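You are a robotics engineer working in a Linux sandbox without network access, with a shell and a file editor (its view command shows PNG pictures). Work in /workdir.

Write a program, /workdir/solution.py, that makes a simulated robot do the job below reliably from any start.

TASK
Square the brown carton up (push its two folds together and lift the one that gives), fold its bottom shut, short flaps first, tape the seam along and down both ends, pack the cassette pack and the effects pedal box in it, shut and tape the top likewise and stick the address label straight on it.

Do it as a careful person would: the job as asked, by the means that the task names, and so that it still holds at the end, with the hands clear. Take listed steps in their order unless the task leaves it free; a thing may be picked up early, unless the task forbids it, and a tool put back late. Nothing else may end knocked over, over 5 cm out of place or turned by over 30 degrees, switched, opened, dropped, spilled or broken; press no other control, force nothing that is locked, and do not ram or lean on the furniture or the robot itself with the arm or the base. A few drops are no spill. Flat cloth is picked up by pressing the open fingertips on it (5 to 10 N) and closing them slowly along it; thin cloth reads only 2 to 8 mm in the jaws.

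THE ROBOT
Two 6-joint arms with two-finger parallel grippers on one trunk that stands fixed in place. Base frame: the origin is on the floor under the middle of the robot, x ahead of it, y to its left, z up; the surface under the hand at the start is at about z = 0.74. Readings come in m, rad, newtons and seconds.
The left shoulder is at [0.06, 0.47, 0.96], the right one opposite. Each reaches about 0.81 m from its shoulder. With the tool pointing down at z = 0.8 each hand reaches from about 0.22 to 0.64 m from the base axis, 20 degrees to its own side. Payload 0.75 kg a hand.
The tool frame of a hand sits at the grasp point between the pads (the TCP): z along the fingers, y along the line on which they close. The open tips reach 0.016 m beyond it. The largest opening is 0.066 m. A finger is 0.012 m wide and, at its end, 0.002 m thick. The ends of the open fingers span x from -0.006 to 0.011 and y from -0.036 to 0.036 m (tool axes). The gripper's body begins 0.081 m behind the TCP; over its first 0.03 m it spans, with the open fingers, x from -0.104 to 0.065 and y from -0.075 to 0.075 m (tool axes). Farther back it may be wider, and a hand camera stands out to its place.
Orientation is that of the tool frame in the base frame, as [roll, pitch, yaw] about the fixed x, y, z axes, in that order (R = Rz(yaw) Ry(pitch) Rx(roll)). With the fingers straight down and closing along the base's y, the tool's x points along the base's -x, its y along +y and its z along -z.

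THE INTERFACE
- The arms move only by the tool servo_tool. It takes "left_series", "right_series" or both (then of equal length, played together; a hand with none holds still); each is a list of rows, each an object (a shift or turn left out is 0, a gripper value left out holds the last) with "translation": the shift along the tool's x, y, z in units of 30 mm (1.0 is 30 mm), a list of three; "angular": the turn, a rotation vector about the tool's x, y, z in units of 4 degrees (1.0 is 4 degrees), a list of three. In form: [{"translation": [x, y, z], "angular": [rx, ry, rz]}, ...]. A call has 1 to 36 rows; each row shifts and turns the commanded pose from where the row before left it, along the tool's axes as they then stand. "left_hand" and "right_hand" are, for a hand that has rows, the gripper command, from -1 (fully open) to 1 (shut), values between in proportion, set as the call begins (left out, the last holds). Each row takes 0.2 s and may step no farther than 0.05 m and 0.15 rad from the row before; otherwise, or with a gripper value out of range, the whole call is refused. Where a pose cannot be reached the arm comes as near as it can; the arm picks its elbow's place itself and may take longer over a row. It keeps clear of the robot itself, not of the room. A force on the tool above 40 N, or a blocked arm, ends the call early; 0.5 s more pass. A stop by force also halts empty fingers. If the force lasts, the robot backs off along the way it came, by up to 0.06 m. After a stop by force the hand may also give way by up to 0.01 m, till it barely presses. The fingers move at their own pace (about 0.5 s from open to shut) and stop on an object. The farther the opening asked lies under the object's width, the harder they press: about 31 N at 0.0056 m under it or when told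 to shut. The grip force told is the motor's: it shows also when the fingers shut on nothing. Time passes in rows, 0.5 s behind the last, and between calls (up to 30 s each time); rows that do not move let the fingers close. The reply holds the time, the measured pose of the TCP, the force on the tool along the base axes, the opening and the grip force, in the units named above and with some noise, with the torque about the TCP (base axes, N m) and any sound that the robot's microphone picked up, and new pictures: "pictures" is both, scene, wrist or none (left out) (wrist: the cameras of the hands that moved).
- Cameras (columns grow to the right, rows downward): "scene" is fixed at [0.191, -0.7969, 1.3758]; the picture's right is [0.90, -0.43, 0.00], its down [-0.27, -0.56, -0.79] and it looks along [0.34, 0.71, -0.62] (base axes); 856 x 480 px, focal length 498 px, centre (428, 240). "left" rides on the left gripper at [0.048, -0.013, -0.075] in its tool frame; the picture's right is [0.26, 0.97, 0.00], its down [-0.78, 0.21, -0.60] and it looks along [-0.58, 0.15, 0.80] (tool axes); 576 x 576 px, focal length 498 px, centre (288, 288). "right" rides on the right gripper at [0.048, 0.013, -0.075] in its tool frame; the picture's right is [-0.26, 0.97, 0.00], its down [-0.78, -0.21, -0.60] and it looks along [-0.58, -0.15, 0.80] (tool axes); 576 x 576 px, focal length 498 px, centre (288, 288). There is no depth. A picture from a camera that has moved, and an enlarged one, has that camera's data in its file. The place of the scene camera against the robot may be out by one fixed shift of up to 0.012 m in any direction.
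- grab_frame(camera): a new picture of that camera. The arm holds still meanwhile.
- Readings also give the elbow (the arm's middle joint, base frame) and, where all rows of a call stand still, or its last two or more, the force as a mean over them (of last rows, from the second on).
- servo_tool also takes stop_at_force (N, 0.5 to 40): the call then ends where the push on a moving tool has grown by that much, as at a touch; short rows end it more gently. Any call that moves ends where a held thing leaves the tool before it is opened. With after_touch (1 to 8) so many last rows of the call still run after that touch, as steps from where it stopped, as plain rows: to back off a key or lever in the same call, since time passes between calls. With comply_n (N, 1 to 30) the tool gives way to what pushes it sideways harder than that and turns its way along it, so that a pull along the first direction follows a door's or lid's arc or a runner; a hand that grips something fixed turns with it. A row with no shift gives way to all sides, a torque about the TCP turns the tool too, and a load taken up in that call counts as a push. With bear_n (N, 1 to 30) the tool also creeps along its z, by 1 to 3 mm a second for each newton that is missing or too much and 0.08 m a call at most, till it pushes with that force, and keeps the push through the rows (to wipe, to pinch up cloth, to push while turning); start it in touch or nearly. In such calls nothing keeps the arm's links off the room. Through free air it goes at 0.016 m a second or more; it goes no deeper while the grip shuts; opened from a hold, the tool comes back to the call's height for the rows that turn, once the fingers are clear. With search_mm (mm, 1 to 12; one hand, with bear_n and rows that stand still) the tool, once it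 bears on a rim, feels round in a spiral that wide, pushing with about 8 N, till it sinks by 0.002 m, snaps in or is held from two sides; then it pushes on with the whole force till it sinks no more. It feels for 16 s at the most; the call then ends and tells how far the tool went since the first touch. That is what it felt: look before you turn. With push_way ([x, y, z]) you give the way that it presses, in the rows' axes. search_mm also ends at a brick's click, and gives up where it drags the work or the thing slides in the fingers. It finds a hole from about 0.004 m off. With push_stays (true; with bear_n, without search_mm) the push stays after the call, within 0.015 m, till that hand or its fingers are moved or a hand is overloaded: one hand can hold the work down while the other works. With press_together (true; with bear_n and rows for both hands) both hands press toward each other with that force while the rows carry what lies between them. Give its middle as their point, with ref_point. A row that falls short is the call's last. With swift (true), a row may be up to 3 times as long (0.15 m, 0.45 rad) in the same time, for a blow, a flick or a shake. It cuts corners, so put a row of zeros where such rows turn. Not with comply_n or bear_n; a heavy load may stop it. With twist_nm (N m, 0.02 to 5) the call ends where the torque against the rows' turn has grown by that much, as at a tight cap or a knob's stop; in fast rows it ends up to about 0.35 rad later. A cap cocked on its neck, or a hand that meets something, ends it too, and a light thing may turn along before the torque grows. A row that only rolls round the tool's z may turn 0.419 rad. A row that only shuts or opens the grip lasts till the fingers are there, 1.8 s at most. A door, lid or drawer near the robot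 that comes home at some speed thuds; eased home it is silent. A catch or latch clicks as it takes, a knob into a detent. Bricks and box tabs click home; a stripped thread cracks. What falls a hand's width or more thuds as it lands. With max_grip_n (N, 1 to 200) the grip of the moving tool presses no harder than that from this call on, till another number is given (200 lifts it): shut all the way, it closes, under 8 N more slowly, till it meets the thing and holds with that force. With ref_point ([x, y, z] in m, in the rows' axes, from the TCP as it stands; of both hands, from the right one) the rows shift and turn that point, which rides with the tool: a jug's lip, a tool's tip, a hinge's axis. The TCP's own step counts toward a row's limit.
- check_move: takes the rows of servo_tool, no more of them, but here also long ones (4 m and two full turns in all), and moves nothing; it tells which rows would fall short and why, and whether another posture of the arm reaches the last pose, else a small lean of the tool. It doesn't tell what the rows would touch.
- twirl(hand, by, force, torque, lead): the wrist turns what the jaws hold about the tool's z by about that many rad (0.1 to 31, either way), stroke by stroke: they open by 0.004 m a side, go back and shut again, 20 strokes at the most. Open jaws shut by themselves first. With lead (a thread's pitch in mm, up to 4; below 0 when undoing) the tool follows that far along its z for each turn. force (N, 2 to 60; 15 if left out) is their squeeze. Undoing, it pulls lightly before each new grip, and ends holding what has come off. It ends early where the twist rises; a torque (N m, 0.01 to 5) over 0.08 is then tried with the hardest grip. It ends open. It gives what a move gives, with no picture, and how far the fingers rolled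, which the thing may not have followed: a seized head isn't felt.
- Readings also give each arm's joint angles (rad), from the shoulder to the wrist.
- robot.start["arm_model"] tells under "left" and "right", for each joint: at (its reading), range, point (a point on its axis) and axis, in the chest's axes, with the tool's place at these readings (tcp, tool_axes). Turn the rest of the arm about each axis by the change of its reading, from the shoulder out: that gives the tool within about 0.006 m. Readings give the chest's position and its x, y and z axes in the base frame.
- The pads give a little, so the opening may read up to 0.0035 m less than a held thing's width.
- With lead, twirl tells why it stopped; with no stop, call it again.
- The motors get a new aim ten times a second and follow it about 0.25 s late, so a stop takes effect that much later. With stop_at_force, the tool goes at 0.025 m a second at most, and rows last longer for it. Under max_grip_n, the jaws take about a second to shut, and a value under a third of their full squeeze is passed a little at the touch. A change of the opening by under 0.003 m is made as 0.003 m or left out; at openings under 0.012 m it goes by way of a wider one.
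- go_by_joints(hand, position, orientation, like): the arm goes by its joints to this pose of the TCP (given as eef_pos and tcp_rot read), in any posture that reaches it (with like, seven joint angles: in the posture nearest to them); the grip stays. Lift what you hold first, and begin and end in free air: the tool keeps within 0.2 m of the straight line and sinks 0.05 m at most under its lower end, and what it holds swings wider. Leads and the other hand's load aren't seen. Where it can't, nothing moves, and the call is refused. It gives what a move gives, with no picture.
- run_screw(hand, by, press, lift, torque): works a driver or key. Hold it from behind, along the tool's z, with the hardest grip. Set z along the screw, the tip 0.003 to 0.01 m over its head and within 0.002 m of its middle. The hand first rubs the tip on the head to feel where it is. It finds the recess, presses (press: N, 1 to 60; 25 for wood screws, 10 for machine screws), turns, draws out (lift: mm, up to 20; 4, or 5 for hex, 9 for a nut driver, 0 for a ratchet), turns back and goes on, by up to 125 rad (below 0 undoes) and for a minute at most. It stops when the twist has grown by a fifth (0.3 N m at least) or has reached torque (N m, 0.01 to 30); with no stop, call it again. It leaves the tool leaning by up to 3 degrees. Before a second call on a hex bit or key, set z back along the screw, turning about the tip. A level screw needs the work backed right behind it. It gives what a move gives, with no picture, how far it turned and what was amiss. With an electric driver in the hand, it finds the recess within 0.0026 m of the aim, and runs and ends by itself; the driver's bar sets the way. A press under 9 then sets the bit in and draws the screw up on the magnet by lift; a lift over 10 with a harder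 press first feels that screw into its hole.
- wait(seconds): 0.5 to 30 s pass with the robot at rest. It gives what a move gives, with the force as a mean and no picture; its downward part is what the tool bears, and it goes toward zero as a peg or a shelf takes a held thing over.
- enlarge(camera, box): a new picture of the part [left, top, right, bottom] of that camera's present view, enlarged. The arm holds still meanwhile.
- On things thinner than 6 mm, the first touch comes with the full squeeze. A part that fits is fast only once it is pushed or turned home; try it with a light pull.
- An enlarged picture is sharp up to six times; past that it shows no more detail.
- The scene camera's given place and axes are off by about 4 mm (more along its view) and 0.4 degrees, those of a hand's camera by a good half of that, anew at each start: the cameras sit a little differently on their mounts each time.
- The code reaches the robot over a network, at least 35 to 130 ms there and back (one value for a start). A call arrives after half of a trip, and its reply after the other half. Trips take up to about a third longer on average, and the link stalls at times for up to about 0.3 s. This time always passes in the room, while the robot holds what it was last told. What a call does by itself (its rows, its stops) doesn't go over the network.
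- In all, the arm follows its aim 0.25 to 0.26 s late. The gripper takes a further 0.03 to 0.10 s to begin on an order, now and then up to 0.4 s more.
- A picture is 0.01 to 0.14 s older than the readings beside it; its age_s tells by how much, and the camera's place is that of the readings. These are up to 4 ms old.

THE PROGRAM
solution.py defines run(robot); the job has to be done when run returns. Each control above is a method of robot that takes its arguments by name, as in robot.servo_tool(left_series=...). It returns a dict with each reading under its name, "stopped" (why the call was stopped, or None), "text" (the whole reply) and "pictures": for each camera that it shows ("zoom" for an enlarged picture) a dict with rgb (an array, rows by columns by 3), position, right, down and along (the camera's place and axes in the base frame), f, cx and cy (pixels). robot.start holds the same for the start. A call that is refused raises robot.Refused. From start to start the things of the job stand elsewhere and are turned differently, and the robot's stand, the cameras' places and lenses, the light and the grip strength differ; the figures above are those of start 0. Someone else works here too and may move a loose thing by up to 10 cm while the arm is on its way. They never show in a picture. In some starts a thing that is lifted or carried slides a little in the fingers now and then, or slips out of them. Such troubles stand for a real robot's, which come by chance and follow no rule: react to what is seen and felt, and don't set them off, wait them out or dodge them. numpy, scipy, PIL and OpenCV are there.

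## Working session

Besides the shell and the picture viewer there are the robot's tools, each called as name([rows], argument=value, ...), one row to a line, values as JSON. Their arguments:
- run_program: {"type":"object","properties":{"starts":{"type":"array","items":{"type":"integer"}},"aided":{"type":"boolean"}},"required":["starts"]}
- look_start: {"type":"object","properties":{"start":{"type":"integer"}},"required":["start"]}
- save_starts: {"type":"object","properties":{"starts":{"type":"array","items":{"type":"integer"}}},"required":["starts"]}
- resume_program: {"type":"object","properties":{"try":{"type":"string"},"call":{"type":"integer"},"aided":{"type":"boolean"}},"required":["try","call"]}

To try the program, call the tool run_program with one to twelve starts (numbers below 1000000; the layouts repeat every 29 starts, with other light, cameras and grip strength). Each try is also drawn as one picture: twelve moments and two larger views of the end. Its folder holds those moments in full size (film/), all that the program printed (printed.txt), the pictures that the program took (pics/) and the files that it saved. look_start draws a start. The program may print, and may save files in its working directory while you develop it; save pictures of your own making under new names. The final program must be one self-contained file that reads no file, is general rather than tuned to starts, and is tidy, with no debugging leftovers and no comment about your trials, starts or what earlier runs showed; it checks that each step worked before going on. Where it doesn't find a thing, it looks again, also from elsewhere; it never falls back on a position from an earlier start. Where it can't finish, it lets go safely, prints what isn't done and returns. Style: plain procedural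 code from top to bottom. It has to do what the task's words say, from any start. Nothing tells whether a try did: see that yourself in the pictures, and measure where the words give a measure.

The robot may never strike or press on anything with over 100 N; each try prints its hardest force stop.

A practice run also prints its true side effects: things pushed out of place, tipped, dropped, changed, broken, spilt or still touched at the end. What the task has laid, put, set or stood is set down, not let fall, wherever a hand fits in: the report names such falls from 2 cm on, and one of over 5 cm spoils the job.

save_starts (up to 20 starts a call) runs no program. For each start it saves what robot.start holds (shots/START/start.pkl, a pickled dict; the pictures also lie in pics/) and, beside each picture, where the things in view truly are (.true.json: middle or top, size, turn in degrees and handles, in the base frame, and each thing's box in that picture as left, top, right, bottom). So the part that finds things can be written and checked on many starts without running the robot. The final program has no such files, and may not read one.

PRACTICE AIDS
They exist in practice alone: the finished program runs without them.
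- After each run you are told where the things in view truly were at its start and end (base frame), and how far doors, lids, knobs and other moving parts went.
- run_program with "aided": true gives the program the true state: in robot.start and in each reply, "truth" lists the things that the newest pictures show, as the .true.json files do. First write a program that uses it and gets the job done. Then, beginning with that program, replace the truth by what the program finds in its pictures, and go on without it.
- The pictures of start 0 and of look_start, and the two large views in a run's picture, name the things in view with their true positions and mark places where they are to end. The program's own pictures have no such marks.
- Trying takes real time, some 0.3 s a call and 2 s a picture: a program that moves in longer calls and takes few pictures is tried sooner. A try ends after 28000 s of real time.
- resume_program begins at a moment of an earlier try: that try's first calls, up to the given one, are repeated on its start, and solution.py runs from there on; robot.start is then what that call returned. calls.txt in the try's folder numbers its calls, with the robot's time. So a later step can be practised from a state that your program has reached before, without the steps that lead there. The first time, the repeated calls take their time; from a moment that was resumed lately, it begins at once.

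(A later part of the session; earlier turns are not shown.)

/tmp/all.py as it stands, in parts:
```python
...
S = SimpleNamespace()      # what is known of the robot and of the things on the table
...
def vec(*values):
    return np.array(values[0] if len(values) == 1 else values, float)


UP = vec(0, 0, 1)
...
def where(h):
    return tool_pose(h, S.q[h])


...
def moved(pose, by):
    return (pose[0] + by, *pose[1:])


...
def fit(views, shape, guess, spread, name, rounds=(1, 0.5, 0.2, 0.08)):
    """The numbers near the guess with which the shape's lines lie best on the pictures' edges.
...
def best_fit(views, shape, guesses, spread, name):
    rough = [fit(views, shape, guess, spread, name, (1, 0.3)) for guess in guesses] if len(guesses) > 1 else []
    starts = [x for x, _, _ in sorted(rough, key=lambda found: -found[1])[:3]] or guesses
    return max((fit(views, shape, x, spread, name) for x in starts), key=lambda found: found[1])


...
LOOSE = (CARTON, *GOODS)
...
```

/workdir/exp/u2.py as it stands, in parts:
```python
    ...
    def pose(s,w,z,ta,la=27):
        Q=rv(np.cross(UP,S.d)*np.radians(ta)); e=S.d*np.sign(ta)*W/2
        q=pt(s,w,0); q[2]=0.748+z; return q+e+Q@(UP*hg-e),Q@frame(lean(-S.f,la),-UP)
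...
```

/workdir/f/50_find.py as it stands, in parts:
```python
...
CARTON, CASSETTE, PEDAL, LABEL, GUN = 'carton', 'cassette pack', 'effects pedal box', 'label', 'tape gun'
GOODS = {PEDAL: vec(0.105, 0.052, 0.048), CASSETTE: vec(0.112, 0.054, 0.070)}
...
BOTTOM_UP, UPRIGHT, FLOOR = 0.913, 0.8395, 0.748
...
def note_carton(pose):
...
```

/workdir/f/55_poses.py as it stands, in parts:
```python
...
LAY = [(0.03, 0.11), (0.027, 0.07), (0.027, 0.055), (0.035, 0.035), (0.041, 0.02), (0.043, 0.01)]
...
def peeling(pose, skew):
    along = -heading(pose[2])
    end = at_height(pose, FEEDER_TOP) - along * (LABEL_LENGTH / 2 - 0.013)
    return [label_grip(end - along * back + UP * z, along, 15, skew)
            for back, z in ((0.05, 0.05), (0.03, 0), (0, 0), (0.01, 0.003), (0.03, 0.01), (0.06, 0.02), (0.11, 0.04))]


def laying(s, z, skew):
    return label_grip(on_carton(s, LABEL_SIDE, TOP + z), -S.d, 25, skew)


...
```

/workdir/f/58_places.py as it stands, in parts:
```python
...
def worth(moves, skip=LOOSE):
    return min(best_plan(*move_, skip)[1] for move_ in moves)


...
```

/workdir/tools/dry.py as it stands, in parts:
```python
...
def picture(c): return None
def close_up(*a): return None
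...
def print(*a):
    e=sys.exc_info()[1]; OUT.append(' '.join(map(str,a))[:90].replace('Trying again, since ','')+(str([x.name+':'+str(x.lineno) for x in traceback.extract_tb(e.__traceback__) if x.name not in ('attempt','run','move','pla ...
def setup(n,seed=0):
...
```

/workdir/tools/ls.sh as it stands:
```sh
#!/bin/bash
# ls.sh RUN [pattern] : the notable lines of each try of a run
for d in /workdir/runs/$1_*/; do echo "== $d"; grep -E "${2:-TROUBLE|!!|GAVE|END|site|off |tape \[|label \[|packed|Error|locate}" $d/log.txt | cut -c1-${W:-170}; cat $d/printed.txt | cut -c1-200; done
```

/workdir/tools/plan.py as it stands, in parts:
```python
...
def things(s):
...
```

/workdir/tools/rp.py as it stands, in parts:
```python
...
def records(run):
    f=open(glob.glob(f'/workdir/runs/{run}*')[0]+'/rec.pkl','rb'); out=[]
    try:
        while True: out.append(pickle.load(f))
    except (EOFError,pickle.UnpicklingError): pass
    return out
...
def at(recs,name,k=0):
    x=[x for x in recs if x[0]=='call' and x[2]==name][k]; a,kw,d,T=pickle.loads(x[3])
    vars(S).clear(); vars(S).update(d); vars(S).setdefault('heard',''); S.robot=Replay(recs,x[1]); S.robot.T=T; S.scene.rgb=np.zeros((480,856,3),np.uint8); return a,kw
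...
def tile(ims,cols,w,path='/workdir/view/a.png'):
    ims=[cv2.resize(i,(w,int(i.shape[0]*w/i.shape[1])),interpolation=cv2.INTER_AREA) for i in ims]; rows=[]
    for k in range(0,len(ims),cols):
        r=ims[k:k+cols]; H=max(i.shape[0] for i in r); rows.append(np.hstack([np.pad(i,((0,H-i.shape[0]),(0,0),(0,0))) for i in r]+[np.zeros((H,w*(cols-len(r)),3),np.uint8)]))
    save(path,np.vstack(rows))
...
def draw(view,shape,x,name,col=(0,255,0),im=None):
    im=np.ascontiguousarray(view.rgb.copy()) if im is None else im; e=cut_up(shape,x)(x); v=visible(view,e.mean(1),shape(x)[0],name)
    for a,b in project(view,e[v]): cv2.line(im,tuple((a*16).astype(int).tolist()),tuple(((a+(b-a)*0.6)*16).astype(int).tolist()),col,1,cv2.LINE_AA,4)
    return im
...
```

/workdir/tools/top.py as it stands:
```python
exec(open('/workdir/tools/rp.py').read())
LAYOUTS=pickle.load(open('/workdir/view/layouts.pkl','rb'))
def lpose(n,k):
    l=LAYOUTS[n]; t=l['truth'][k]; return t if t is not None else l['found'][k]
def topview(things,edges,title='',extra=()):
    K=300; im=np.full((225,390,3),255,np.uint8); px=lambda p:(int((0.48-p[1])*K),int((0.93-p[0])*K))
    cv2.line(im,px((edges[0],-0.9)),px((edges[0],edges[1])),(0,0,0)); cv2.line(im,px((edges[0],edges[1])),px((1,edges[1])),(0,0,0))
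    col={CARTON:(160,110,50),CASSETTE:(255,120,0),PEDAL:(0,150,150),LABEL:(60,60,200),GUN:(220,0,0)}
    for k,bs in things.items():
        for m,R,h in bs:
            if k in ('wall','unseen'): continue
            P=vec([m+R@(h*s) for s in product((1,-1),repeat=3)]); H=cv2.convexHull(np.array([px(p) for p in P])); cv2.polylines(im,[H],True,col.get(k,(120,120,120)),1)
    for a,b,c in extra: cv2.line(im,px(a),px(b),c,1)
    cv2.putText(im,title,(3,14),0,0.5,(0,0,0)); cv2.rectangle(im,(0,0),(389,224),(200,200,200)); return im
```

```bash
cd /workdir && cat > /tmp/g2.py <<'EOF'
exec(open('/workdir/tools/dry.py').read().split("if __name__")[0])
for n in range(29):
    setup(n,0); S.site=vec(0.45,-0.15,124); S.rim=UPRIGHT; note_carton(vec(*S.site,0,90,90,90,90))
    for k in GOODS: del S.things[k]
    sys.stdout.write(f"{n} {S.pose[LABEL].round(2)} ")
    for skew in range(-45,46,15):
        P=peeling(S.pose[LABEL],skew)
        sys.stdout.write(f"{worth([(LEFT,0.03,P)],[LABEL]):.2f}/{worth([(LEFT,0.0,P+[moved(P[-1],UP*0.1)]+[laying(*k,skew) for k in LAY])],[LABEL,*LOOSE]):.2f}  ")
    sys.stdout.write('\n')
EOF
python3 /tmp/g2.py
```

```text
0 [   0.61    0.03 -219.  ] -0.01/-0.01  0.13/0.13  0.22/0.22  0.25/-1.00  0.14/0.22  -0.24/0.14  -0.50/-1.00  
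1 [   0.54    0.2  -206.  ] 0.25/0.06  0.25/0.22  0.25/0.24  0.24/-1.00  0.25/0.25  0.22/0.14  0.20/-1.00  
2 [   0.62    0.24 -180.  ] 0.25/0.06  0.25/0.22  0.25/0.23  0.25/-1.00  0.25/0.25  0.18/0.14  0.01/-1.00  
3 [   0.64    0.17 -201.  ] 0.17/0.06  0.25/0.22  0.25/0.25  0.25/-1.00  0.25/0.25  0.20/0.14  0.06/-1.00  
4 [   0.63    0.14 -179.  ] 0.25/0.06  0.25/0.22  0.25/-1.00  0.22/0.15  -0.00/0.10  -1.00/-1.00  -1.00/-1.00  
5 [   0.65    0.12 -214.  ] 0.03/0.03  0.17/0.17  0.25/0.25  0.25/-1.00  0.25/0.19  0.21/0.14  0.09/-1.00  
6 [   0.57    0.14 -180.  ] 0.25/0.06  0.25/0.22  0.25/-1.00  0.25/-1.00  0.11/0.21  -0.19/0.06  -1.00/-1.00  
7 [   0.65    0.16 -205.  ] 0.12/0.06  0.23/0.22  0.25/0.25  0.25/-1.00  0.25/0.25  0.21/0.14  0.07/-1.00  
8 [   0.63    0.09 -175.  ] 0.23/0.06  0.24/0.22  0.08/-1.00  -0.28/0.11  -0.38/-0.07  -1.00/-1.00  -1.00/-1.00  
9 [   0.62    0.24 -180.  ] 0.25/0.06  0.25/0.22  0.25/0.23  0.25/-1.00  0.25/0.25  0.18/0.14  0.01/-1.00  
10 [   0.51    0.14 -145.  ] 0.07/0.06  0.14/-1.00  0.06/-1.00  -0.30/0.01  -1.00/-1.00  -1.00/-1.00  -1.00/-1.00  
11 [   0.62    0.24 -180.  ] 0.25/0.06  0.25/0.22  0.25/0.23  0.25/-1.00  0.25/0.25  0.18/0.14  0.01/-1.00  
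12 [   0.62    0.14 -195.  ] 0.25/0.06  0.25/0.22  0.25/0.25  0.25/-1.00  0.25/0.25  0.15/0.14  -0.02/-1.00  
13 [   0.47    0.14 -180.  ] 0.05/0.05  0.00/0.00  -0.07/-1.00  -0.10/-1.00  -0.07/-0.07  0.00/0.00  -0.00/-1.00  
14 [   0.57    0.31 -188.  ] 0.25/0.06  0.25/0.22  0.19/0.16  0.23/-1.00  0.25/0.25  0.25/0.14  0.25/-1.00  
15 [   0.58    0.2  -166.  ] 0.25/0.06  0.25/0.22  0.25/-1.00  0.25/-1.00  0.17/0.17  -0.00/-0.00  -1.00/-1.00  
16 [   0.51    0.04 -189.  ] 0.25/0.06  0.23/0.22  0.17/-1.00  0.14/-1.00  -0.10/0.11  -0.48/-0.01  -1.00/-1.00  
17 [   0.46    0.25 -177.  ] -0.02/-0.03  -0.09/-0.09  -0.16/-1.00  -0.16/-1.00  -0.13/-0.13  -0.03/-0.03  0.02/-1.00  
18 [   0.64    0.11 -166.  ] 0.23/0.06  0.22/0.22  -0.05/-1.00  -0.25/0.03  -1.00/-1.00  -1.00/-1.00  -1.00/-1.00  
19 [   0.63    0.15 -207.  ] 0.14/0.06  0.25/0.22  0.25/0.25  0.25/-1.00  0.25/0.25  0.22/0.14  0.10/-1.00  
20 [   0.56    0.03 -175.  ] 0.25/0.06  0.24/-1.00  -0.13/-1.00  -0.39/0.07  -1.00/-1.00  -1.00/-1.00  -1.00/-1.00  
21 [   0.57    0.07 -160.  ] 0.25/0.06  0.08/-1.00  -0.30/-1.00  -0.39/-0.04  -1.00/-1.00  -1.00/-1.00  -1.00/-1.00  
22 [   0.52    0.07 -166.  ] 0.12/0.06  0.12/-1.00  0.14/-1.00  -0.26/0.11  -1.00/-1.00  -1.00/-1.00  -1.00/-1.00  
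23 [   0.6     0.16 -177.  ] 0.25/0.06  0.25/0.22  0.25/-1.00  0.25/-1.00  0.13/0.17  -0.10/0.00  -1.00/-1.00  
24 [   0.52    0.14 -180.  ] 0.25/0.06  0.19/0.19  0.16/-1.00  0.16/-1.00  0.16/0.16  0.03/0.13  -0.28/-1.00  
25 [   0.58    0.13 -185.  ] 0.25/0.06  0.25/0.22  0.25/-1.00  0.25/-1.00  0.15/0.23  -0.14/0.08  -1.00/-1.00  
26 [   0.64    0.23 -154.  ] 0.25/0.06  0.25/0.22  0.25/-1.00  0.15/0.15  -0.02/-0.02  -1.00/-1.00  -1.00/-1.00  
27 [   0.57    0.22 -195.  ] 0.25/0.06  0.25/0.22  0.25/0.25  0.25/-1.00  0.25/0.25  0.25/0.14  0.20/-1.00  
28 [   0.53    0.16 -186.  ] 0.25/0.06  0.25/0.22  0.23/-1.00  0.19/-1.00  0.18/0.18  0.19/0.14  0.03/-1.00  
```

```bash
cd /workdir && cat tools/rp.py x/dev.py x/hooks.py x/dev2.py; tools/ls.sh 106
```

```text
# offline replay helpers
import glob,pickle,json,os,sys,time
exec(''.join(open(f).read() for f in sorted(glob.glob('/workdir/f/*.py'))))
np.set_printoptions(precision=3,suppress=True,linewidth=220)
def records(run):
    f=open(glob.glob(f'/workdir/runs/{run}*')[0]+'/rec.pkl','rb'); out=[]
    try:
        while True: out.append(pickle.load(f))
    except (EOFError,pickle.UnpicklingError): pass
    return out
def decode(r): return {**r,'pictures':{a:{**b,'rgb':cv2.imdecode(b['rgb'],1)} for a,b in r['pictures'].items()}}
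class Done(Exception): pass
class Replay:
    class Refused(Exception): pass
    def __init__(s,recs,n): s.r={x[1]:x for x in recs if x[0]=='reply'}; s.n=n; s.T={}
    def __getattr__(s,name):
        def g(**k):
            s.n+=1; s.k=k
            if s.n not in s.r or s.r[s.n][2]!=name: raise Done(f'{s.n} {name}')
            r=decode(s.r[s.n][3]); s.T.update({t['name']:t for t in r.get('truth',[])}); return r
        return g
def at(recs,name,k=0):
    x=[x for x in recs if x[0]=='call' and x[2]==name][k]; a,kw,d,T=pickle.loads(x[3])
    vars(S).clear(); vars(S).update(d); vars(S).setdefault('heard',''); S.robot=Replay(recs,x[1]); S.robot.T=T; S.scene.rgb=np.zeros((480,856,3),np.uint8); return a,kw
def save(p,rgb): cv2.imwrite(p,np.ascontiguousarray(rgb[:,:,::-1]))
def tile(ims,cols,w,path='/workdir/view/a.png'):
    ims=[cv2.resize(i,(w,int(i.shape[0]*w/i.shape[1])),interpolation=cv2.INTER_AREA) for i in ims]; rows=[]
    for k in range(0,len(ims),cols):
        r=ims[k:k+cols]; H=max(i.shape[0] for i in r); rows.append(np.hstack([np.pad(i,((0,H-i.shape[0]),(0,0),(0,0))) for i in r]+[np.zeros((H,w*(cols-len(r)),3),np.uint8)]))
    save(path,np.vstack(rows))
TN={'carton':'brown carton','cassette pack':'cassette pack','effects pedal box':'effects pedal box','label':'address label','tape gun':'red tape gun'}
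def tpose(T,name):
    t=T.get(TN[name])
    return None if t is None else vec(*t['centre'][:2],t['yaw']-(90 if name==LABEL else 0))
def perr(x,t,name):
    if x is None or t is None: return None
    return vec((x[0]-t[0])*1000,(x[1]-t[1])*1000,wrap(x[2]-t[2],180 if name in GOODS else 360)).round(1)
def draw(view,shape,x,name,col=(0,255,0),im=None):
    im=np.ascontiguousarray(view.rgb.copy()) if im is None else im; e=cut_up(shape,x)(x); v=visible(view,e.mean(1),shape(x)[0],name)
    for a,b in project(view,e[v]): cv2.line(im,tuple((a*16).astype(int).tolist()),tuple(((a+(b-a)*0.6)*16).astype(int).tolist()),col,1,cv2.LINE_AA,4)
    return im
def start_state(n):
    st=pickle.load(open(f'/workdir/shots/{n}/start.pkl','rb')); vars(S).clear(); S.rng=np.random.default_rng(0)
    for name in 'q width goal sent force way trim bend carried load contact rest pose held gripped'.split(): setattr(S,name,{})
    S.offset={h:np.zeros(6) for h in HANDS}; S.camera_error={c:np.zeros(6) for c in (SCENE,LEFT,RIGHT)}; S.things={'wall':[block(np.zeros(3),np.eye(3),(0.95,-2,0),(2,2,2))]}; S.gap=0.015; S.heard=''; S.taped=[]
    take_readings(st); S.scene=view_of(st['pictures'][SCENE],SCENE)
    for h in HANDS: take_up(h); aim_here(h)
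    T={}; S.table_tint={SCENE:table_tint([S.scene])}; note_leaflet(find_leaflet(S.scene)); S.near_edge,S.left_edge=table_edges(S.scene)
    for c in ('left','right','scene'): T.update({t['name']:t for t in json.load(open(f'/workdir/shots/{n}/pics/000_{c}.true.json'))['things']})
    return st,T
# ======== development wrapper
import pickle,base64,traceback,time,sys
np.set_printoptions(precision=3,suppress=True,linewidth=220)
D=SimpleNamespace(n=0,T={},Tn={},last={},depth=0,pics=0)
_log=open('log.txt','w',buffering=1); _v=open('verbose.txt','w',buffering=1)
def log(*a): print(f'[{D.n}]',*a,file=_log); print(f'[{D.n}]',*a,file=_v)
def vlog(*a): print(f'[{D.n}]',*a,file=_v)
def state():
    d={k:v for k,v in vars(S).items() if k not in ('robot',)}
    if 'reply' in d: d['reply']={k:v for k,v in d['reply'].items() if k not in ('pictures','truth','arm_model')}
    if 'scene' in d: d['scene']=SimpleNamespace(**{**vars(d['scene']),'rgb':None})
    return d
def restore(d,robot):
    vars(S).clear(); vars(S).update(d); S.robot=robot; S.scene.rgb=np.zeros((480,856,3),np.uint8)
    vars(S).setdefault("gripped",{h:0 for h in HANDS}); vars(S).setdefault("taped",[]); vars(S).setdefault("heard","")
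class Proxy:
    def __init__(s,robot): s.rb=robot; s.start=robot.start; s.Refused=robot.Refused; s.f=open('rec.pkl','wb'); s.note(robot.start)
    def note(s,r):
        if r.get('truth'):
            D.last={t['name']:t for t in r['truth']}; D.T.update(D.last); D.Tn.update({k:D.n for k in D.last})
    def __getattr__(s,name):
        f=getattr(s.rb,name)
        def g(**k):
            D.n+=1
            try: r=f(**k)
            except s.Refused as e: vlog('  refused',name,e); raise
            s.note(r)
            rr={a:b for a,b in r.items() if a!='pictures'}; rr['pictures']={a:{**b,'rgb':cv2.imencode('.png',b['rgb'],[cv2.IMWRITE_PNG_COMPRESSION,1])[1]} for a,b in (r.get('pictures') or {}).items()}
            pickle.dump(('reply',D.n,name,rr),s.f); s.f.flush()
            ex=[l for l in r['text'].split('\n') if l.startswith('heard') or 'out of reach' in l]
            if ex or r.get('stopped'): (vlog if (not r.get('stopped') and all(set(x[6:].replace(',',' ').split())<={'rip'} for x in ex)) else log)('  !!',name,(r.get('stopped') or '')[:70],*[x[:130] for x in ex])
            return r
        return g
def _snap(name):
    f=globals()[name]
    def g(*a,**k):
        try: pickle.dump(('call',D.n,name,pickle.dumps((a,k,state(),D.T))),S.robot.f)
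        except Exception as e: pickle.dump(('call',D.n,name,pickle.dumps(((),{},state(),D.T))),S.robot.f)
        S.robot.f.flush(); quiet=name in QUIET
        (vlog if quiet else log)(' '*D.depth+'>',name,*[x for x in a if isinstance(x,(str,int,float))]); D.depth+=1
        try: r=f(*a,**k)
        except Trouble as e:
            if not getattr(e,'seen',0): e.seen=1; log(' '*D.depth+'TROUBLE',e,[x.name+':'+str(x.lineno) for x in traceback.extract_tb(e.__traceback__) if x.name!='g'])
            raise
        finally: D.depth-=1
        if name in AFTER: r=AFTER[name](r,*a,**k)
        return r
    globals()[name]=g
_play=play
def play(paths,*a,**k):
    try: return _play(paths,*a,**k)
    finally:
        fr=[x for x in traceback.extract_stack()[:-1] if x.name not in ('move','grip','press','shift','g')][-1]
        for h in paths: vlog('   ',fr.name,fr.lineno,h[0],where(h)[0],'lag',(lag(h)*1000).round(1),'F',S.force[h].round(0),vec(S.reply[h+'_contact_force']).round(0),'w',round(S.width[h]*1000,1))
QUIET=set(); AFTER={}; TRACE=[]
TN={'carton':'brown carton','cassette pack':'cassette pack','effects pedal box':'effects pedal box','label':'address label','tape gun':'red tape gun'}
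def tpose(name):
    t=D.T.get(TN[name]); return None if t is None else vec(*t['centre'][:2],t['yaw']-(90 if name==LABEL else 0))
def tc():
    t=D.last.get('brown carton'); s=f"{t['centre']} yaw {t['yaw']} tilt {t['tilt']}" if t else '-'
    return s+' '+' '.join(''.join(w[0] for w in n.split()[2:4])+'='+str(round(x['now'])) for n,x in sorted(D.last.items()) if 'now' in x)
def snap(c,r=0.22,tag=''): v=close_up(c,r); log('   T',tag,tc()); return v
TRACE='''calibrate solve_calibration survey choose_site lay_out carry pin_lower_flap lift_fold square_up stand_up recentre brace fold_end_a fold_end_b fold_near_flap hold_shut take_gun get_ready_to_tape run_tape put_gun_back
turn_over bring_near pack take_label stick_label let_go check_table open_carton shut_and_tape pack_goods label_carton tape_seam look_again look_at_carton locate opening_angle see_gun feel pick set_down'''.split()
QUIET={'look_again','look_at_carton','opening_angle','see_gun','feel','pick','set_down','solve_calibration'}
_fit=fit
def fit(*a,**k): r=_fit(*a,**k); D.q=r[2]; return r
_bfit=best_fit
def best_fit(*a,**k): r=_bfit(*a,**k); D.q=r[2]; return r
def _cal(r,*a): log('  off',np.degrees(r[0][LEFT]).round(1),np.degrees(r[0][RIGHT]).round(1)); return r
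def perr(name):
    t=tpose(name); x=S.pose[name]
    return '?' if t is None else vec((x[0]-t[0])*1000,(x[1]-t[1])*1000,wrap(x[2]-t[2],180 if name in GOODS else 360)).round(1)
def _look(r,name,*a): log('      see',name[:8],S.pose[name],'err',perr(name),f'q{D.q:.2f}'); return r
def tcs():
    t=D.last.get('brown carton'); x=S.pose[CARTON]
    if not t: return '-'
    g=lambda k:round(D.last['brown carton '+k]['now']) if 'brown carton '+k in D.last else None
    end='bottom' if len(x)==4 or S.rim==BOTTOM_UP else 'top'
    c=vec(t['centre'][:2]); k=180 if len(x)>4 else 360
    if len(x)>4: y=heading(x[2]-90)[:2]; e=c-x[:2]; e=e-y*np.sign(e@y)*HALF_SHORT if abs(e@y)>0.04 else e
    else: e=c-x[:2]
    return f"err {(-e*1000).round(0)} {wrap(x[2]-t['yaw'],k):.0f} z{t['centre'][2]} tilt{t['tilt']} lw{g('left wall')} "+(' '.join(f"{w[0]}{g(w+' '+end+' flap')}" for w in ('front','left','back','right')) if len(x)>4 else '')
def _lc(r,*a,**k): x=S.pose[CARTON]; log('      carton',x[:2],x[2:].round(0),f'q{D.q:.2f}',tcs()); return r
def _oa(r,*a): log('      angle',r and round(r,1),'over',round(S.over_fold,1),f'q{D.q:.2f}',tcs()); return r
def _gun(r):
    t=D.last.get('red tape gun'); p,R=where(RIGHT)
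    log('      gun psi',np.degrees(np.arctan2(S.gun[1][2,0],abs(S.gun[1][0,0]))).round(1),(S.contact[RIGHT]*1000).round(),f'q{D.q:.2f}','err',t and ((p+R@S.gun[0]-t['centre'])*1000).round()); return r
def _feel(r,h,*a,**k): log('      feel',h,(r*1000).round(1),'lag',(lag(h)*1000).round(1)); return r
def _site(r): log('      site',S.site,'edges',round(S.near_edge,3),round(S.left_edge,3),*[f'{n[:3]} {perr(n)}' for n in TN]); return r
AFTER.update(solve_calibration=_cal,look_again=_look,look_at_carton=_lc,opening_angle=_oa,see_gun=_gun,feel=_feel,choose_site=_site)
def _val(tag):
    def f(r,*a,**k): log('      ',tag,np.round(np.array(r,float),2)); return r
    return f
AFTER.update(tape_shares=_val('tape'),is_packed=_val('packed')); TRACE+=['tape_shares','is_packed']; QUIET|={'tape_shares','is_packed'}
AFTER.update(label_on_carton=lambda r:(log('       label',vec(r)*vec(1000,1000,1)),r)[1]); TRACE+=['label_on_carton']; QUIET|={'label_on_carton'}
for _n in TRACE:
    if _n in globals(): _snap(_n)
_run=globals().get('dev_run') or run
def run(robot):
    t=time.process_time(); p=Proxy(robot)
    if RESUME:
        D.n,blob=pickle.loads(base64.b64decode(RESUME)); D.args,_,d,D.T=pickle.loads(blob); restore(d,p)
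    try: _run(p)
    except Trouble as e: log("GAVE UP",e)
    except Exception: log(traceback.format_exc()[-700:])
    try: pickle.dump(('call',D.n,'END',pickle.dumps(((),{},state(),D.T))),p.f); p.f.flush()
    except Exception: pass
    log('END cpu',round(time.process_time()-t))
== /workdir/runs/106_start1/
[126]   off [ 0.3  0.   0.4  0.  -1.  -3.6] [-0.   0.4 -0.1  0.7 -1.4  0.3]
[129]  > locate tape gun
[129]  > locate carton
[129]  > locate label
[129]  > locate effects pedal box
[129]  > locate cassette pack
[129] > choose_site
[129]       site [  0.46   -0.135 130.   ] edges 0.26 0.304 car [4.2 2.4 0.2] cas [3.5 0.2 1.1] eff [ 0.6  6.9 -2.2] lab [ 0.3  2.4 -0.2] tap [4.5 3.4 0.9]
[151]     TROUBLE the effects pedal box cannot be moved ['carry:1806']
[176]    TROUBLE a place is out of reach of the right hand ['lay_out:1910', 'reach_for:1742', 'approach:502']
[180]    TROUBLE a place is out of reach of the right hand ['lay_out:1910', 'reach_for:1742', 'approach:502']
[184]    TROUBLE a place is out of reach of the right hand ['lay_out:1910', 'reach_for:1742', 'approach:502']
[186] END cpu 111
Trying again, since the effects pedal box cannot be moved.
Trying again, since a place is out of reach of the right hand.
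Trying again, since a place is out of reach of the right hand.
Stopped, since a place is out of reach of the right hand. Not done: squaring the carton up, shutting and taping the bottom, packing the goods, shutting and taping the top, sticking the label on.
== /workdir/runs/106_start13/
[121]   off [-0.3 -0.1  0.   0.7 -1.   3. ] [ 0.5  0.1 -0.4 -1.4 -0.5  4.8]
[124]  > locate tape gun
[124]  > locate carton
[124]  > locate label
[124]  > locate effects pedal box
[124]  > locate cassette pack
[124] > choose_site
[124]       site [  0.46   -0.135 130.   ] edges 0.192 0.304 car [3.4 0.3 0.2] cas [ 2.4  0.4 -0.3] eff [ 3.9 -0.3  0.7] lab [ 2.9  1.4 -0.5] tap [ 3.9 -1.   0.5]
[185]    TROUBLE the left arm would not take a posture ['pin_lower_flap:1923', 'reach_for:1742', 'approach:505', 'travel:483', 'hop:470', 'hop:470', 'hop:470', 'hop:470',
[261]   !! servo_tool  left hand out of reach, approached as far as the arm can: row 1 (row 1: the arm would meet the robot's body; short by 0.01 m and 0
[261]   TROUBLE a move was cut short ['square_up:1990', 'draw_out:1869', 'move:390', 'play:2467', 'play:383', 'check_stop:356']
[266]   !! servo_tool  left hand out of reach, approached as far as the arm can: row 1 (row 1: the arm would meet the robot's body; short by 0.012 m and 
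[266]   TROUBLE a move was cut short ['let_go:1842', 'draw_out:1869', 'move:390', 'play:2467', 'play:383', 'check_stop:356']
[272]   !! servo_tool  left hand out of reach, approached as far as the arm can: row 1 (row 1: the arm would meet the robot's body; short by 0.011 m and 
[272]   TROUBLE a move was cut short ['let_go:1842', 'draw_out:1869', 'move:390', 'play:2467', 'play:383', 'check_stop:356']
[273]   !! servo_tool  left hand out of reach, approached as far as the arm can: row 3 (row 3: joint 2 at its end (1 is at the shoulder); short by 0.013 
[273]  TROUBLE a move was cut short ['let_go:1832', 'play:2467', 'play:383', 'check_stop:356']
[274]   !! servo_tool  left hand out of reach, approached as far as the arm can: row 1 (row 1: joint 2 at its end (1 is at the shoulder); short by 0.041 
[274]  TROUBLE a move was cut short ['let_go:1832', 'play:2467', 'play:383', 'check_stop:356']
[281]   !! servo_tool  left hand out of reach, approached as far as the arm can: row 1 (row 1: the arm would meet the robot's body; short by 0.011 m and 
[281]  TROUBLE a move was cut short ['let_go:1842', 'draw_out:1869', 'move:390', 'play:2467', 'play:383', 'check_stop:356']
[281] END cpu 107
Trying again, since the left arm would not take a posture.
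Trying again, since a move was cut short.
Trying again, since a move was cut short.
Stopped, since a move was cut short. Not done: squaring the carton up, shutting and taping the bottom, packing the goods, shutting and taping the top, sticking the label on.
The hands are not clear yet, since a move was cut short.
The hands are not clear yet, since a move was cut short.
The hands are not clear yet, since a move was cut short.
== /workdir/runs/106_start16/
[121]   off [ 2.2 -0.1 -0.2 -3.6  2.6  2.1] [-0.5  0.3 -0.4  3.4 -1.6 -1.3]
[124]  > locate tape gun
[124]  > locate carton
[124]  > locate label
[124]  > locate effects pedal box
[124]  > locate cassette pack
[124] > choose_site
[124]       site [  0.44  -0.15 130.  ] edges 0.316 0.312 car [5.  7.8 0.6] cas [-0.1  6.  -0.4] eff [-0.7  4.2  2. ] lab [1.8 5.2 2.1] tap [11.8  7.1  1.4]
[213]   !! servo_tool stopped in row 2 (left hand): the held thing left the tool; the comman
[217]   !! servo_tool stopped in row 1 (left hand): the held thing left the tool; the comman
[219]   !! servo_tool stopped in row 2 (left hand): the held thing left the tool; the comman
[332]   !! servo_tool  heard: rip, snap
[366]        tape [1. 1. 1.]
[385]   !! servo_tool  left hand out of reach, approached as far as the arm can: row 7 (row 7: the arm would meet the robot's body; short by 0.004 m and 
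[385]   TROUBLE a move was cut short ['turn_over:2267', 'play:2467', 'play:383', 'check_stop:356']
[389]   !! servo_tool  left hand out of reach, approached as far as the arm can: row 1 (row 1: the arm would meet the robot's body; short by 0.014 m and 
[389]   TROUBLE a move was cut short ['let_go:1842', 'draw_out:1869', 'move:390', 'play:2467', 'play:383', 'check_stop:356']
[394]   !! servo_tool  left hand out of reach, approached as far as the arm can: row 1 (row 1: the arm would meet the robot's body; short by 0.007 m and 
[394]   TROUBLE a move was cut short ['let_go:1842', 'draw_out:1869', 'move:390', 'play:2467', 'play:383', 'check_stop:356']
[395]   !! servo_tool stopped in row 3 (left hand): the force on the tool passed its limit a
[395]   TROUBLE a move was cut short ['let_go:1832', 'play:2467', 'play:383', 'check_stop:356']
[400]   !! servo_tool  left hand out of reach, approached as far as the arm can: row 3 (row 3: the arm would meet the robot's body; short by 0.009 m and 
[400]  TROUBLE a move was cut short ['let_go:1842', 'draw_out:1869', 'move:390', 'play:2467', 'play:383', 'check_stop:356']
[404]   !! servo_tool  left hand out of reach, approached as far as the arm can: row 1 (row 1: the arm would meet the robot's body; short by 0.018 m and 
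[404]  TROUBLE a move was cut short ['let_go:1842', 'draw_out:1869', 'move:390', 'play:2467', 'play:383', 'check_stop:356']
[409]   !! servo_tool  left hand out of reach, approached as far as the arm can: row 1 (row 1: the arm would meet the robot's body; short by 0.006 m and 
[409]  TROUBLE a move was cut short ['let_go:1842', 'draw_out:1869', 'move:390', 'play:2467', 'play:383', 'check_stop:356']
[409] END cpu 84
Trying again, since a move was cut short.
Trying again, since a move was cut short.
Trying again, since a move was cut short.
Stopped, since a move was cut short. Not done: packing the goods, shutting and taping the top, sticking the label on.
The hands are not clear yet, since a move was cut short.
The hands are not clear yet, since a move was cut short.
The hands are not clear yet, since a move was cut short.
== /workdir/runs/106_start20/
[120]   off [-1.3  0.1 -0.4  4.1  1.   1.2] [ 0.  -0.3  0.1  0.2  0.4 -1.1]
[123]  > locate tape gun
[123]  > locate carton
[123]  > locate label
[123]  > locate effects pedal box
[123]  > locate cassette pack
[123] > choose_site
[123]       site [  0.45   -0.135 130.   ] edges 0.228 0.304 car [-0.7  0.6 -0.4] cas [ 0.6  1.6 -0.4] eff [-0.8  1.   0.3] lab [-0.6  1.2  0. ] tap [ 0.  -2.2 -0.4]
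[128]      TROUBLE the cassette pack is not where it was ['pick:1767', 'reach_for:1748']
[262]   !! servo_tool stopped in row 2 (left hand): the held thing left the tool; the comman
[265]   !! servo_tool stopped in row 1 (left hand): the held thing left the tool; the comman
[268]   !! servo_tool stopped in row 2 (left hand): the held thing left the tool; the comman
[272]   !! servo_tool stopped in row 1 (left hand): the held thing left the tool; the comman
[337]     TROUBLE the long flaps do not lie flat ['hold_shut:2137']
[358]     TROUBLE the long flaps do not lie flat ['hold_shut:2137']
[425]   !! servo_tool  heard: rip, rip, snap
[458]        tape [0.88 1.   1.  ]
[531]        packed 1.0
[577]        packed 1.0
[605]   !! servo_tool stopped in row 12 (left hand): the force on the tool passed its limit 
[605]   TROUBLE a move was cut short ['fold_end_a:2064', 'move:390', 'play:2467', 'play:383', 'check_stop:356']
[610]   !! servo_tool stopped in row 3 (left hand): the force on the tool passed its limit a
[610]   TROUBLE a move was cut short ['let_go:1842', 'draw_out:1869', 'move:390', 'play:2467', 'play:383', 'check_stop:356']
[615]   !! servo_tool stopped in row 3 (left hand): the force on the tool passed its limit a
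[615]   TROUBLE a move was cut short ['let_go:1842', 'draw_out:1869', 'move:390', 'play:2467', 'play:383', 'check_stop:356']
[656]   TROUBLE a short flap does not stay down ['fold_end_a:2072']
[667] END cpu 132
Trying again, since the cassette pack is not where it was.
Trying again, since the long flaps do not lie flat.
Trying again, since the long flaps do not lie flat.
Trying again, since a move was cut short.
Trying again, since a move was cut short.
Trying again, since a move was cut short.
Stopped, since a short flap does not stay down. Not done: shutting and taping the top, sticking the label on.
```

```bash
cd /workdir && cat > /tmp/h1.py <<'EOF'
exec(open('/workdir/tools/rp.py').read())
ims=[]
for run in ('106_start20','106_start16','104_','100_start9'):
    R=records(run)
    calls=[x for x in R if x[0]=='call' and x[2]=='look_at_carton']
    for k,x in enumerate(calls):
        a,kw,d,T=pickle.loads(x[3])
        if not kw.get('expect'): continue
        at(R,'look_at_carton',k); ex=kw['expect']
        guess=S.pose[CARTON].copy(); prev=guess.copy()
        for j,v in ex.items(): guess[j]=v
        views=[picture(h) for h in a]+[close_up(S.things[CARTON][0][0],0.23)]
        spread=vec(0.006,0.006,3,1,3,3,3,3)
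        pose,sc,q=best_fit(views,standing,[guess],spread,CARTON)
        T=S.robot.T; end='bottom' if S.rim==BOTTOM_UP else 'top'
        tr=[round(T[f'brown carton {w} {end} flap']['now']) if f'brown carton {w} {end} flap' in T else None for w in ('front','left','back','right')]
        print(run,x[1],'prev',prev[4:].round(),'fit',pose[4:].round(),'true',tr,f'sc {sc:.1f} q {q:.2f}')
        for j in ex:
            out=[fit(views,standing,np.r_[pose[:j],an,pose[j+1:]],np.where(np.arange(8)==j,4,spread/4),CARTON,(1,0.3)) for an in np.arange(2,125,12)]
            print('    ',j,' '.join(f'{o[0][j]:.0f}:{o[1]-max(p[1] for p in out):.1f}' for o in out))
        if 88 in ex.values(): ims.append(draw(views[-1],standing,pose,CARTON))
tile(ims,3,560)
EOF
python3 /tmp/h1.py
```

```text
106_start20 275 prev [-3.  2.  1. -3.] fit [ -3. 100.   2.  -3.] true [0, 0, 0, 102] sc 24.5 q 0.28
     5 1:-4.9 14:-6.0 26:-5.7 36:-5.5 51:-5.6 60:-5.0 76:-4.5 87:-3.9 100:0.0 100:-0.4 132:-2.3
106_start20 308 prev [ -2. 100.   1.  -3.] fit [ -2. 102.  43.  49.] true [40, 84, 0, 102] sc 25.5 q 0.24
     6 1:-10.8 18:-10.7 19:-10.5 42:0.0 43:-0.6 66:-11.0 71:-12.4 84:-12.7 96:-11.2 110:-11.6 125:-11.6
     7 5:-3.2 16:-4.7 31:-4.9 33:-5.8 48:-7.8 61:-6.8 83:0.0 83:-0.0 101:-0.6 112:-4.0 120:-3.9
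106_start20 324 prev [-2. 99. 40. 83.] fit [ 45. 100.  38.  50.] true [38, 87, 43, 101] sc 29.9 q 0.24
     4 1:-9.5 14:-9.3 41:-0.7 42:-0.1 46:0.0 48:-1.8 76:-10.9 89:-7.9 94:-10.7 111:-9.5 121:-8.5
     7 3:-2.7 15:-6.6 28:-5.7 33:-5.7 47:-5.3 59:-4.0 73:-1.4 88:-0.1 88:0.0 112:-1.9 123:-3.9
106_start20 336 prev [ 43. 101.  38.  87.] fit [ 87. 101.  88.  87.] true [90, 90, 90, 101] sc 10.3 q 0.27
     4 2:-1.0 12:0.0 28:-1.6 38:-2.2 52:-1.1 61:-2.1 79:-1.4 86:-0.1 99:-1.1 111:-1.2 123:-0.7
     6 7:0.0 14:-1.4 26:-1.3 38:-1.0 50:-1.3 61:-0.9 74:-1.3 86:-1.3 98:-1.0 110:-1.3 121:-1.1
106_start20 357 prev [93. 99. 13. 86.] fit [ 87. 100.  87.  87.] true [90, 90, 90, 101] sc 10.2 q 0.26
     4 0:-1.6 11:0.0 28:-1.9 38:-1.9 52:-2.0 59:-1.9 83:-0.7 86:-0.6 98:-1.9 109:-1.5 122:-1.3
     6 7:0.0 15:-1.1 26:-1.0 39:-0.9 50:-1.0 62:-1.0 75:-1.0 85:-1.1 98:-1.1 110:-1.0 123:-0.9
106_start20 380 prev [ 93. 102.  16.  87.] fit [ 88. 103.  88.  88.] true [90, 90, 90, 101] sc 10.3 q 0.26
     4 1:-0.1 12:0.0 27:-1.3 38:-1.5 53:-2.0 59:-1.7 79:-2.0 86:-0.6 98:-1.7 109:-1.4 122:-1.1
     6 8:0.0 14:-0.4 27:-0.6 38:-0.1 50:-0.4 62:-0.3 74:-0.1 86:-0.6 98:-0.5 110:-0.4 122:-0.7
106_start20 654 prev [-1. -3.  2. -1.] fit [ 0. 94.  2. -1.] true [1, 0, 1, 63] sc 11.3 q 0.19
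     5 0:-3.4 14:-4.0 26:-4.2 37:-3.9 60:-0.5 62:-0.2 63:0.0 86:-3.0 98:-3.5 109:-3.7 121:-3.3
106_start16 223 prev [-3.  1.  2. -2.] fit [ -0. 101.  -0.  -0.] true [0, 0, 0, 101] sc 29.0 q 0.24
     5 5:-7.1 6:-7.1 29:-9.2 38:-9.1 53:-9.2 74:-7.5 80:-4.6 88:-2.8 101:-0.9 101:0.0 122:-7.4
106_start16 258 prev [ 2. 98. -1.  0.] fit [ 1. 99. 47. 48.] true [44, 88, 0, 101] sc 22.5 q 0.19
     6 15:-7.0 15:-8.6 43:0.0 43:-3.0 48:-2.1 61:-9.1 73:-8.8 87:-10.3 97:-9.5 111:-9.5 120:-10.0
     7 9:-3.8 11:-4.4 25:-4.2 37:-5.9 49:-9.2 61:-6.8 83:-4.5 89:0.0 100:-2.9 107:-4.5 117:-6.0
106_start16 274 prev [ 0. 97. 44. 93.] fit [ 43. 101.  45.  49.] true [44, 88, 44, 101] sc 36.0 q 0.27
     4 -4:-10.5 19:-10.1 29:-11.5 43:0.0 43:-0.0 48:-6.0 81:-12.8 93:-10.8 96:-11.6 114:-6.6 119:-6.9
     7 9:-3.0 10:-4.1 28:-4.8 41:-5.5 45:-5.2 60:-5.3 85:-2.4 86:-0.3 92:-0.4 114:0.0 115:-2.5
106_start16 289 prev [46. 99. 46. 90.] fit [87. 99. 91. 91.] true [90, 90, 90, 101] sc 15.7 q 0.24
     4 -2:-6.4 15:-9.3 26:-8.4 43:-8.1 66:-4.6 70:-2.3 75:-1.6 86:0.0 93:-3.8 105:-7.2 122:-6.6
     6 4:-5.3 17:-4.9 18:-3.3 40:-5.9 51:-5.9 63:-6.0 87:-2.9 93:0.0 100:-1.2 109:-2.9 117:-4.4
104_ 550 prev [-1.  2.  0.  1.] fit [-0. 99.  0.  1.] true [0, 0, -1, 99] sc 21.3 q 0.19
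     5 -5:-9.5 13:-8.4 30:-7.4 36:-7.6 59:-6.3 64:-5.1 76:-3.6 85:-3.0 98:0.0 100:-0.1 123:-4.7
104_ 586 prev [ 2. 95. -2. -0.] fit [ 2. 99. 45. 50.] true [0, 84, 42, 99] sc 26.1 q 0.22
     6 12:-9.8 13:-9.0 29:-9.3 44:-0.2 45:0.0 64:-9.9 74:-10.6 88:-10.7 96:-9.8 112:-10.3 122:-9.5
     7 4:-3.7 18:-5.8 19:-5.0 40:-6.8 49:-6.0 61:-6.3 85:0.0 85:-0.9 107:-2.6 111:-3.1 119:-3.0
104_ 602 prev [ 1. 97. 42. 85.] fit [46. 99. 40. 53.] true [44, 87, 40, 99] sc 30.2 q 0.24
     4 -1:-10.7 16:-12.0 25:-10.5 45:0.0 46:-0.1 49:-2.9 79:-13.0 90:-11.6 97:-10.8 109:-10.5 124:-8.3
     7 2:-2.0 19:-5.4 22:-4.4 38:-4.7 51:-4.9 63:-3.4 85:-2.9 86:-0.4 92:0.0 112:-1.1 121:-1.8
104_ 614 prev [ 46.  97.  39. 119.] fit [ 87.  96.  90. 119.] true [90, 90, 90, 99] sc 13.5 q 0.30
     4 -0:-3.9 14:-4.6 25:-3.7 41:-5.0 49:-5.6 71:-4.7 80:-1.0 84:0.0 93:-0.7 107:-6.0 122:-3.8
     6 10:-5.3 11:-4.9 27:-4.6 37:-4.6 50:-5.4 63:-5.1 82:-3.5 87:-0.8 96:0.0 109:-2.8 119:-5.2
100_start9 253 prev [-1.  1.  2.  2.] fit [  0. 100.   1.   3.] true [0, 0, 0, 101] sc 30.6 q 0.25
     5 -5:-8.9 9:-7.6 25:-7.7 37:-7.8 58:-4.5 64:-2.9 71:-5.8 87:-4.8 100:-0.3 100:0.0 122:-7.0
100_start9 286 prev [ 3. 97. -1.  1.] fit [ 3. 98. 46. 49.] true [44, 88, 0, 101] sc 32.1 q 0.25
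     6 10:-10.9 11:-10.9 28:-10.9 45:-0.1 45:0.0 59:-10.5 75:-12.5 87:-12.7 96:-10.7 110:-10.6 122:-10.3
     7 4:-2.9 20:-4.6 21:-5.2 38:-6.1 50:-6.5 63:-6.1 88:-1.8 90:-1.4 105:0.0 111:-1.1 118:-1.4
100_start9 304 prev [  1.  97.  45. 113.] fit [ 44. 101.  45.  51.] true [44, 88, 43, 101] sc 38.3 q 0.28
     4 1:-11.6 15:-12.1 24:-10.0 44:0.0 44:-0.1 45:-0.2 78:-13.5 91:-11.7 95:-12.3 110:-9.8 125:-7.9
     7 -1:-3.3 19:-5.9 21:-5.8 38:-6.6 50:-5.3 62:-4.5 85:-3.0 85:-0.3 93:0.0 115:-0.8 121:-2.1
100_start9 316 prev [45. 96. 46. 90.] fit [88. 96. 91. 90.] true [90, 90, 90, 101] sc 16.3 q 0.33
     4 0:-3.9 20:-4.7 24:-4.3 41:-4.7 50:-5.7 73:-3.5 76:-2.9 86:0.0 96:-2.7 108:-4.0 120:-2.4
     6 10:-3.5 11:-3.7 23:-3.3 39:-4.1 54:-4.4 63:-4.8 84:-0.6 87:0.0 97:-1.4 108:-2.5 119:-3.1
100_start9 387 prev [90. 90. 90. 90.] fit [90. 90. 91. 90.] true [90, 90, 90, 101] sc 14.4 q 0.20
     4 0:-6.8 13:-7.4 41:-1.0 42:0.0 44:-0.6 65:-5.9 74:-6.0 86:-5.4 98:-6.4 109:-5.8 129:-4.0
     6 10:-6.3 10:-6.0 25:-6.7 51:-0.9 53:-0.9 54:0.0 77:-5.7 87:-5.5 99:-6.1 109:-5.7 121:-5.4
```

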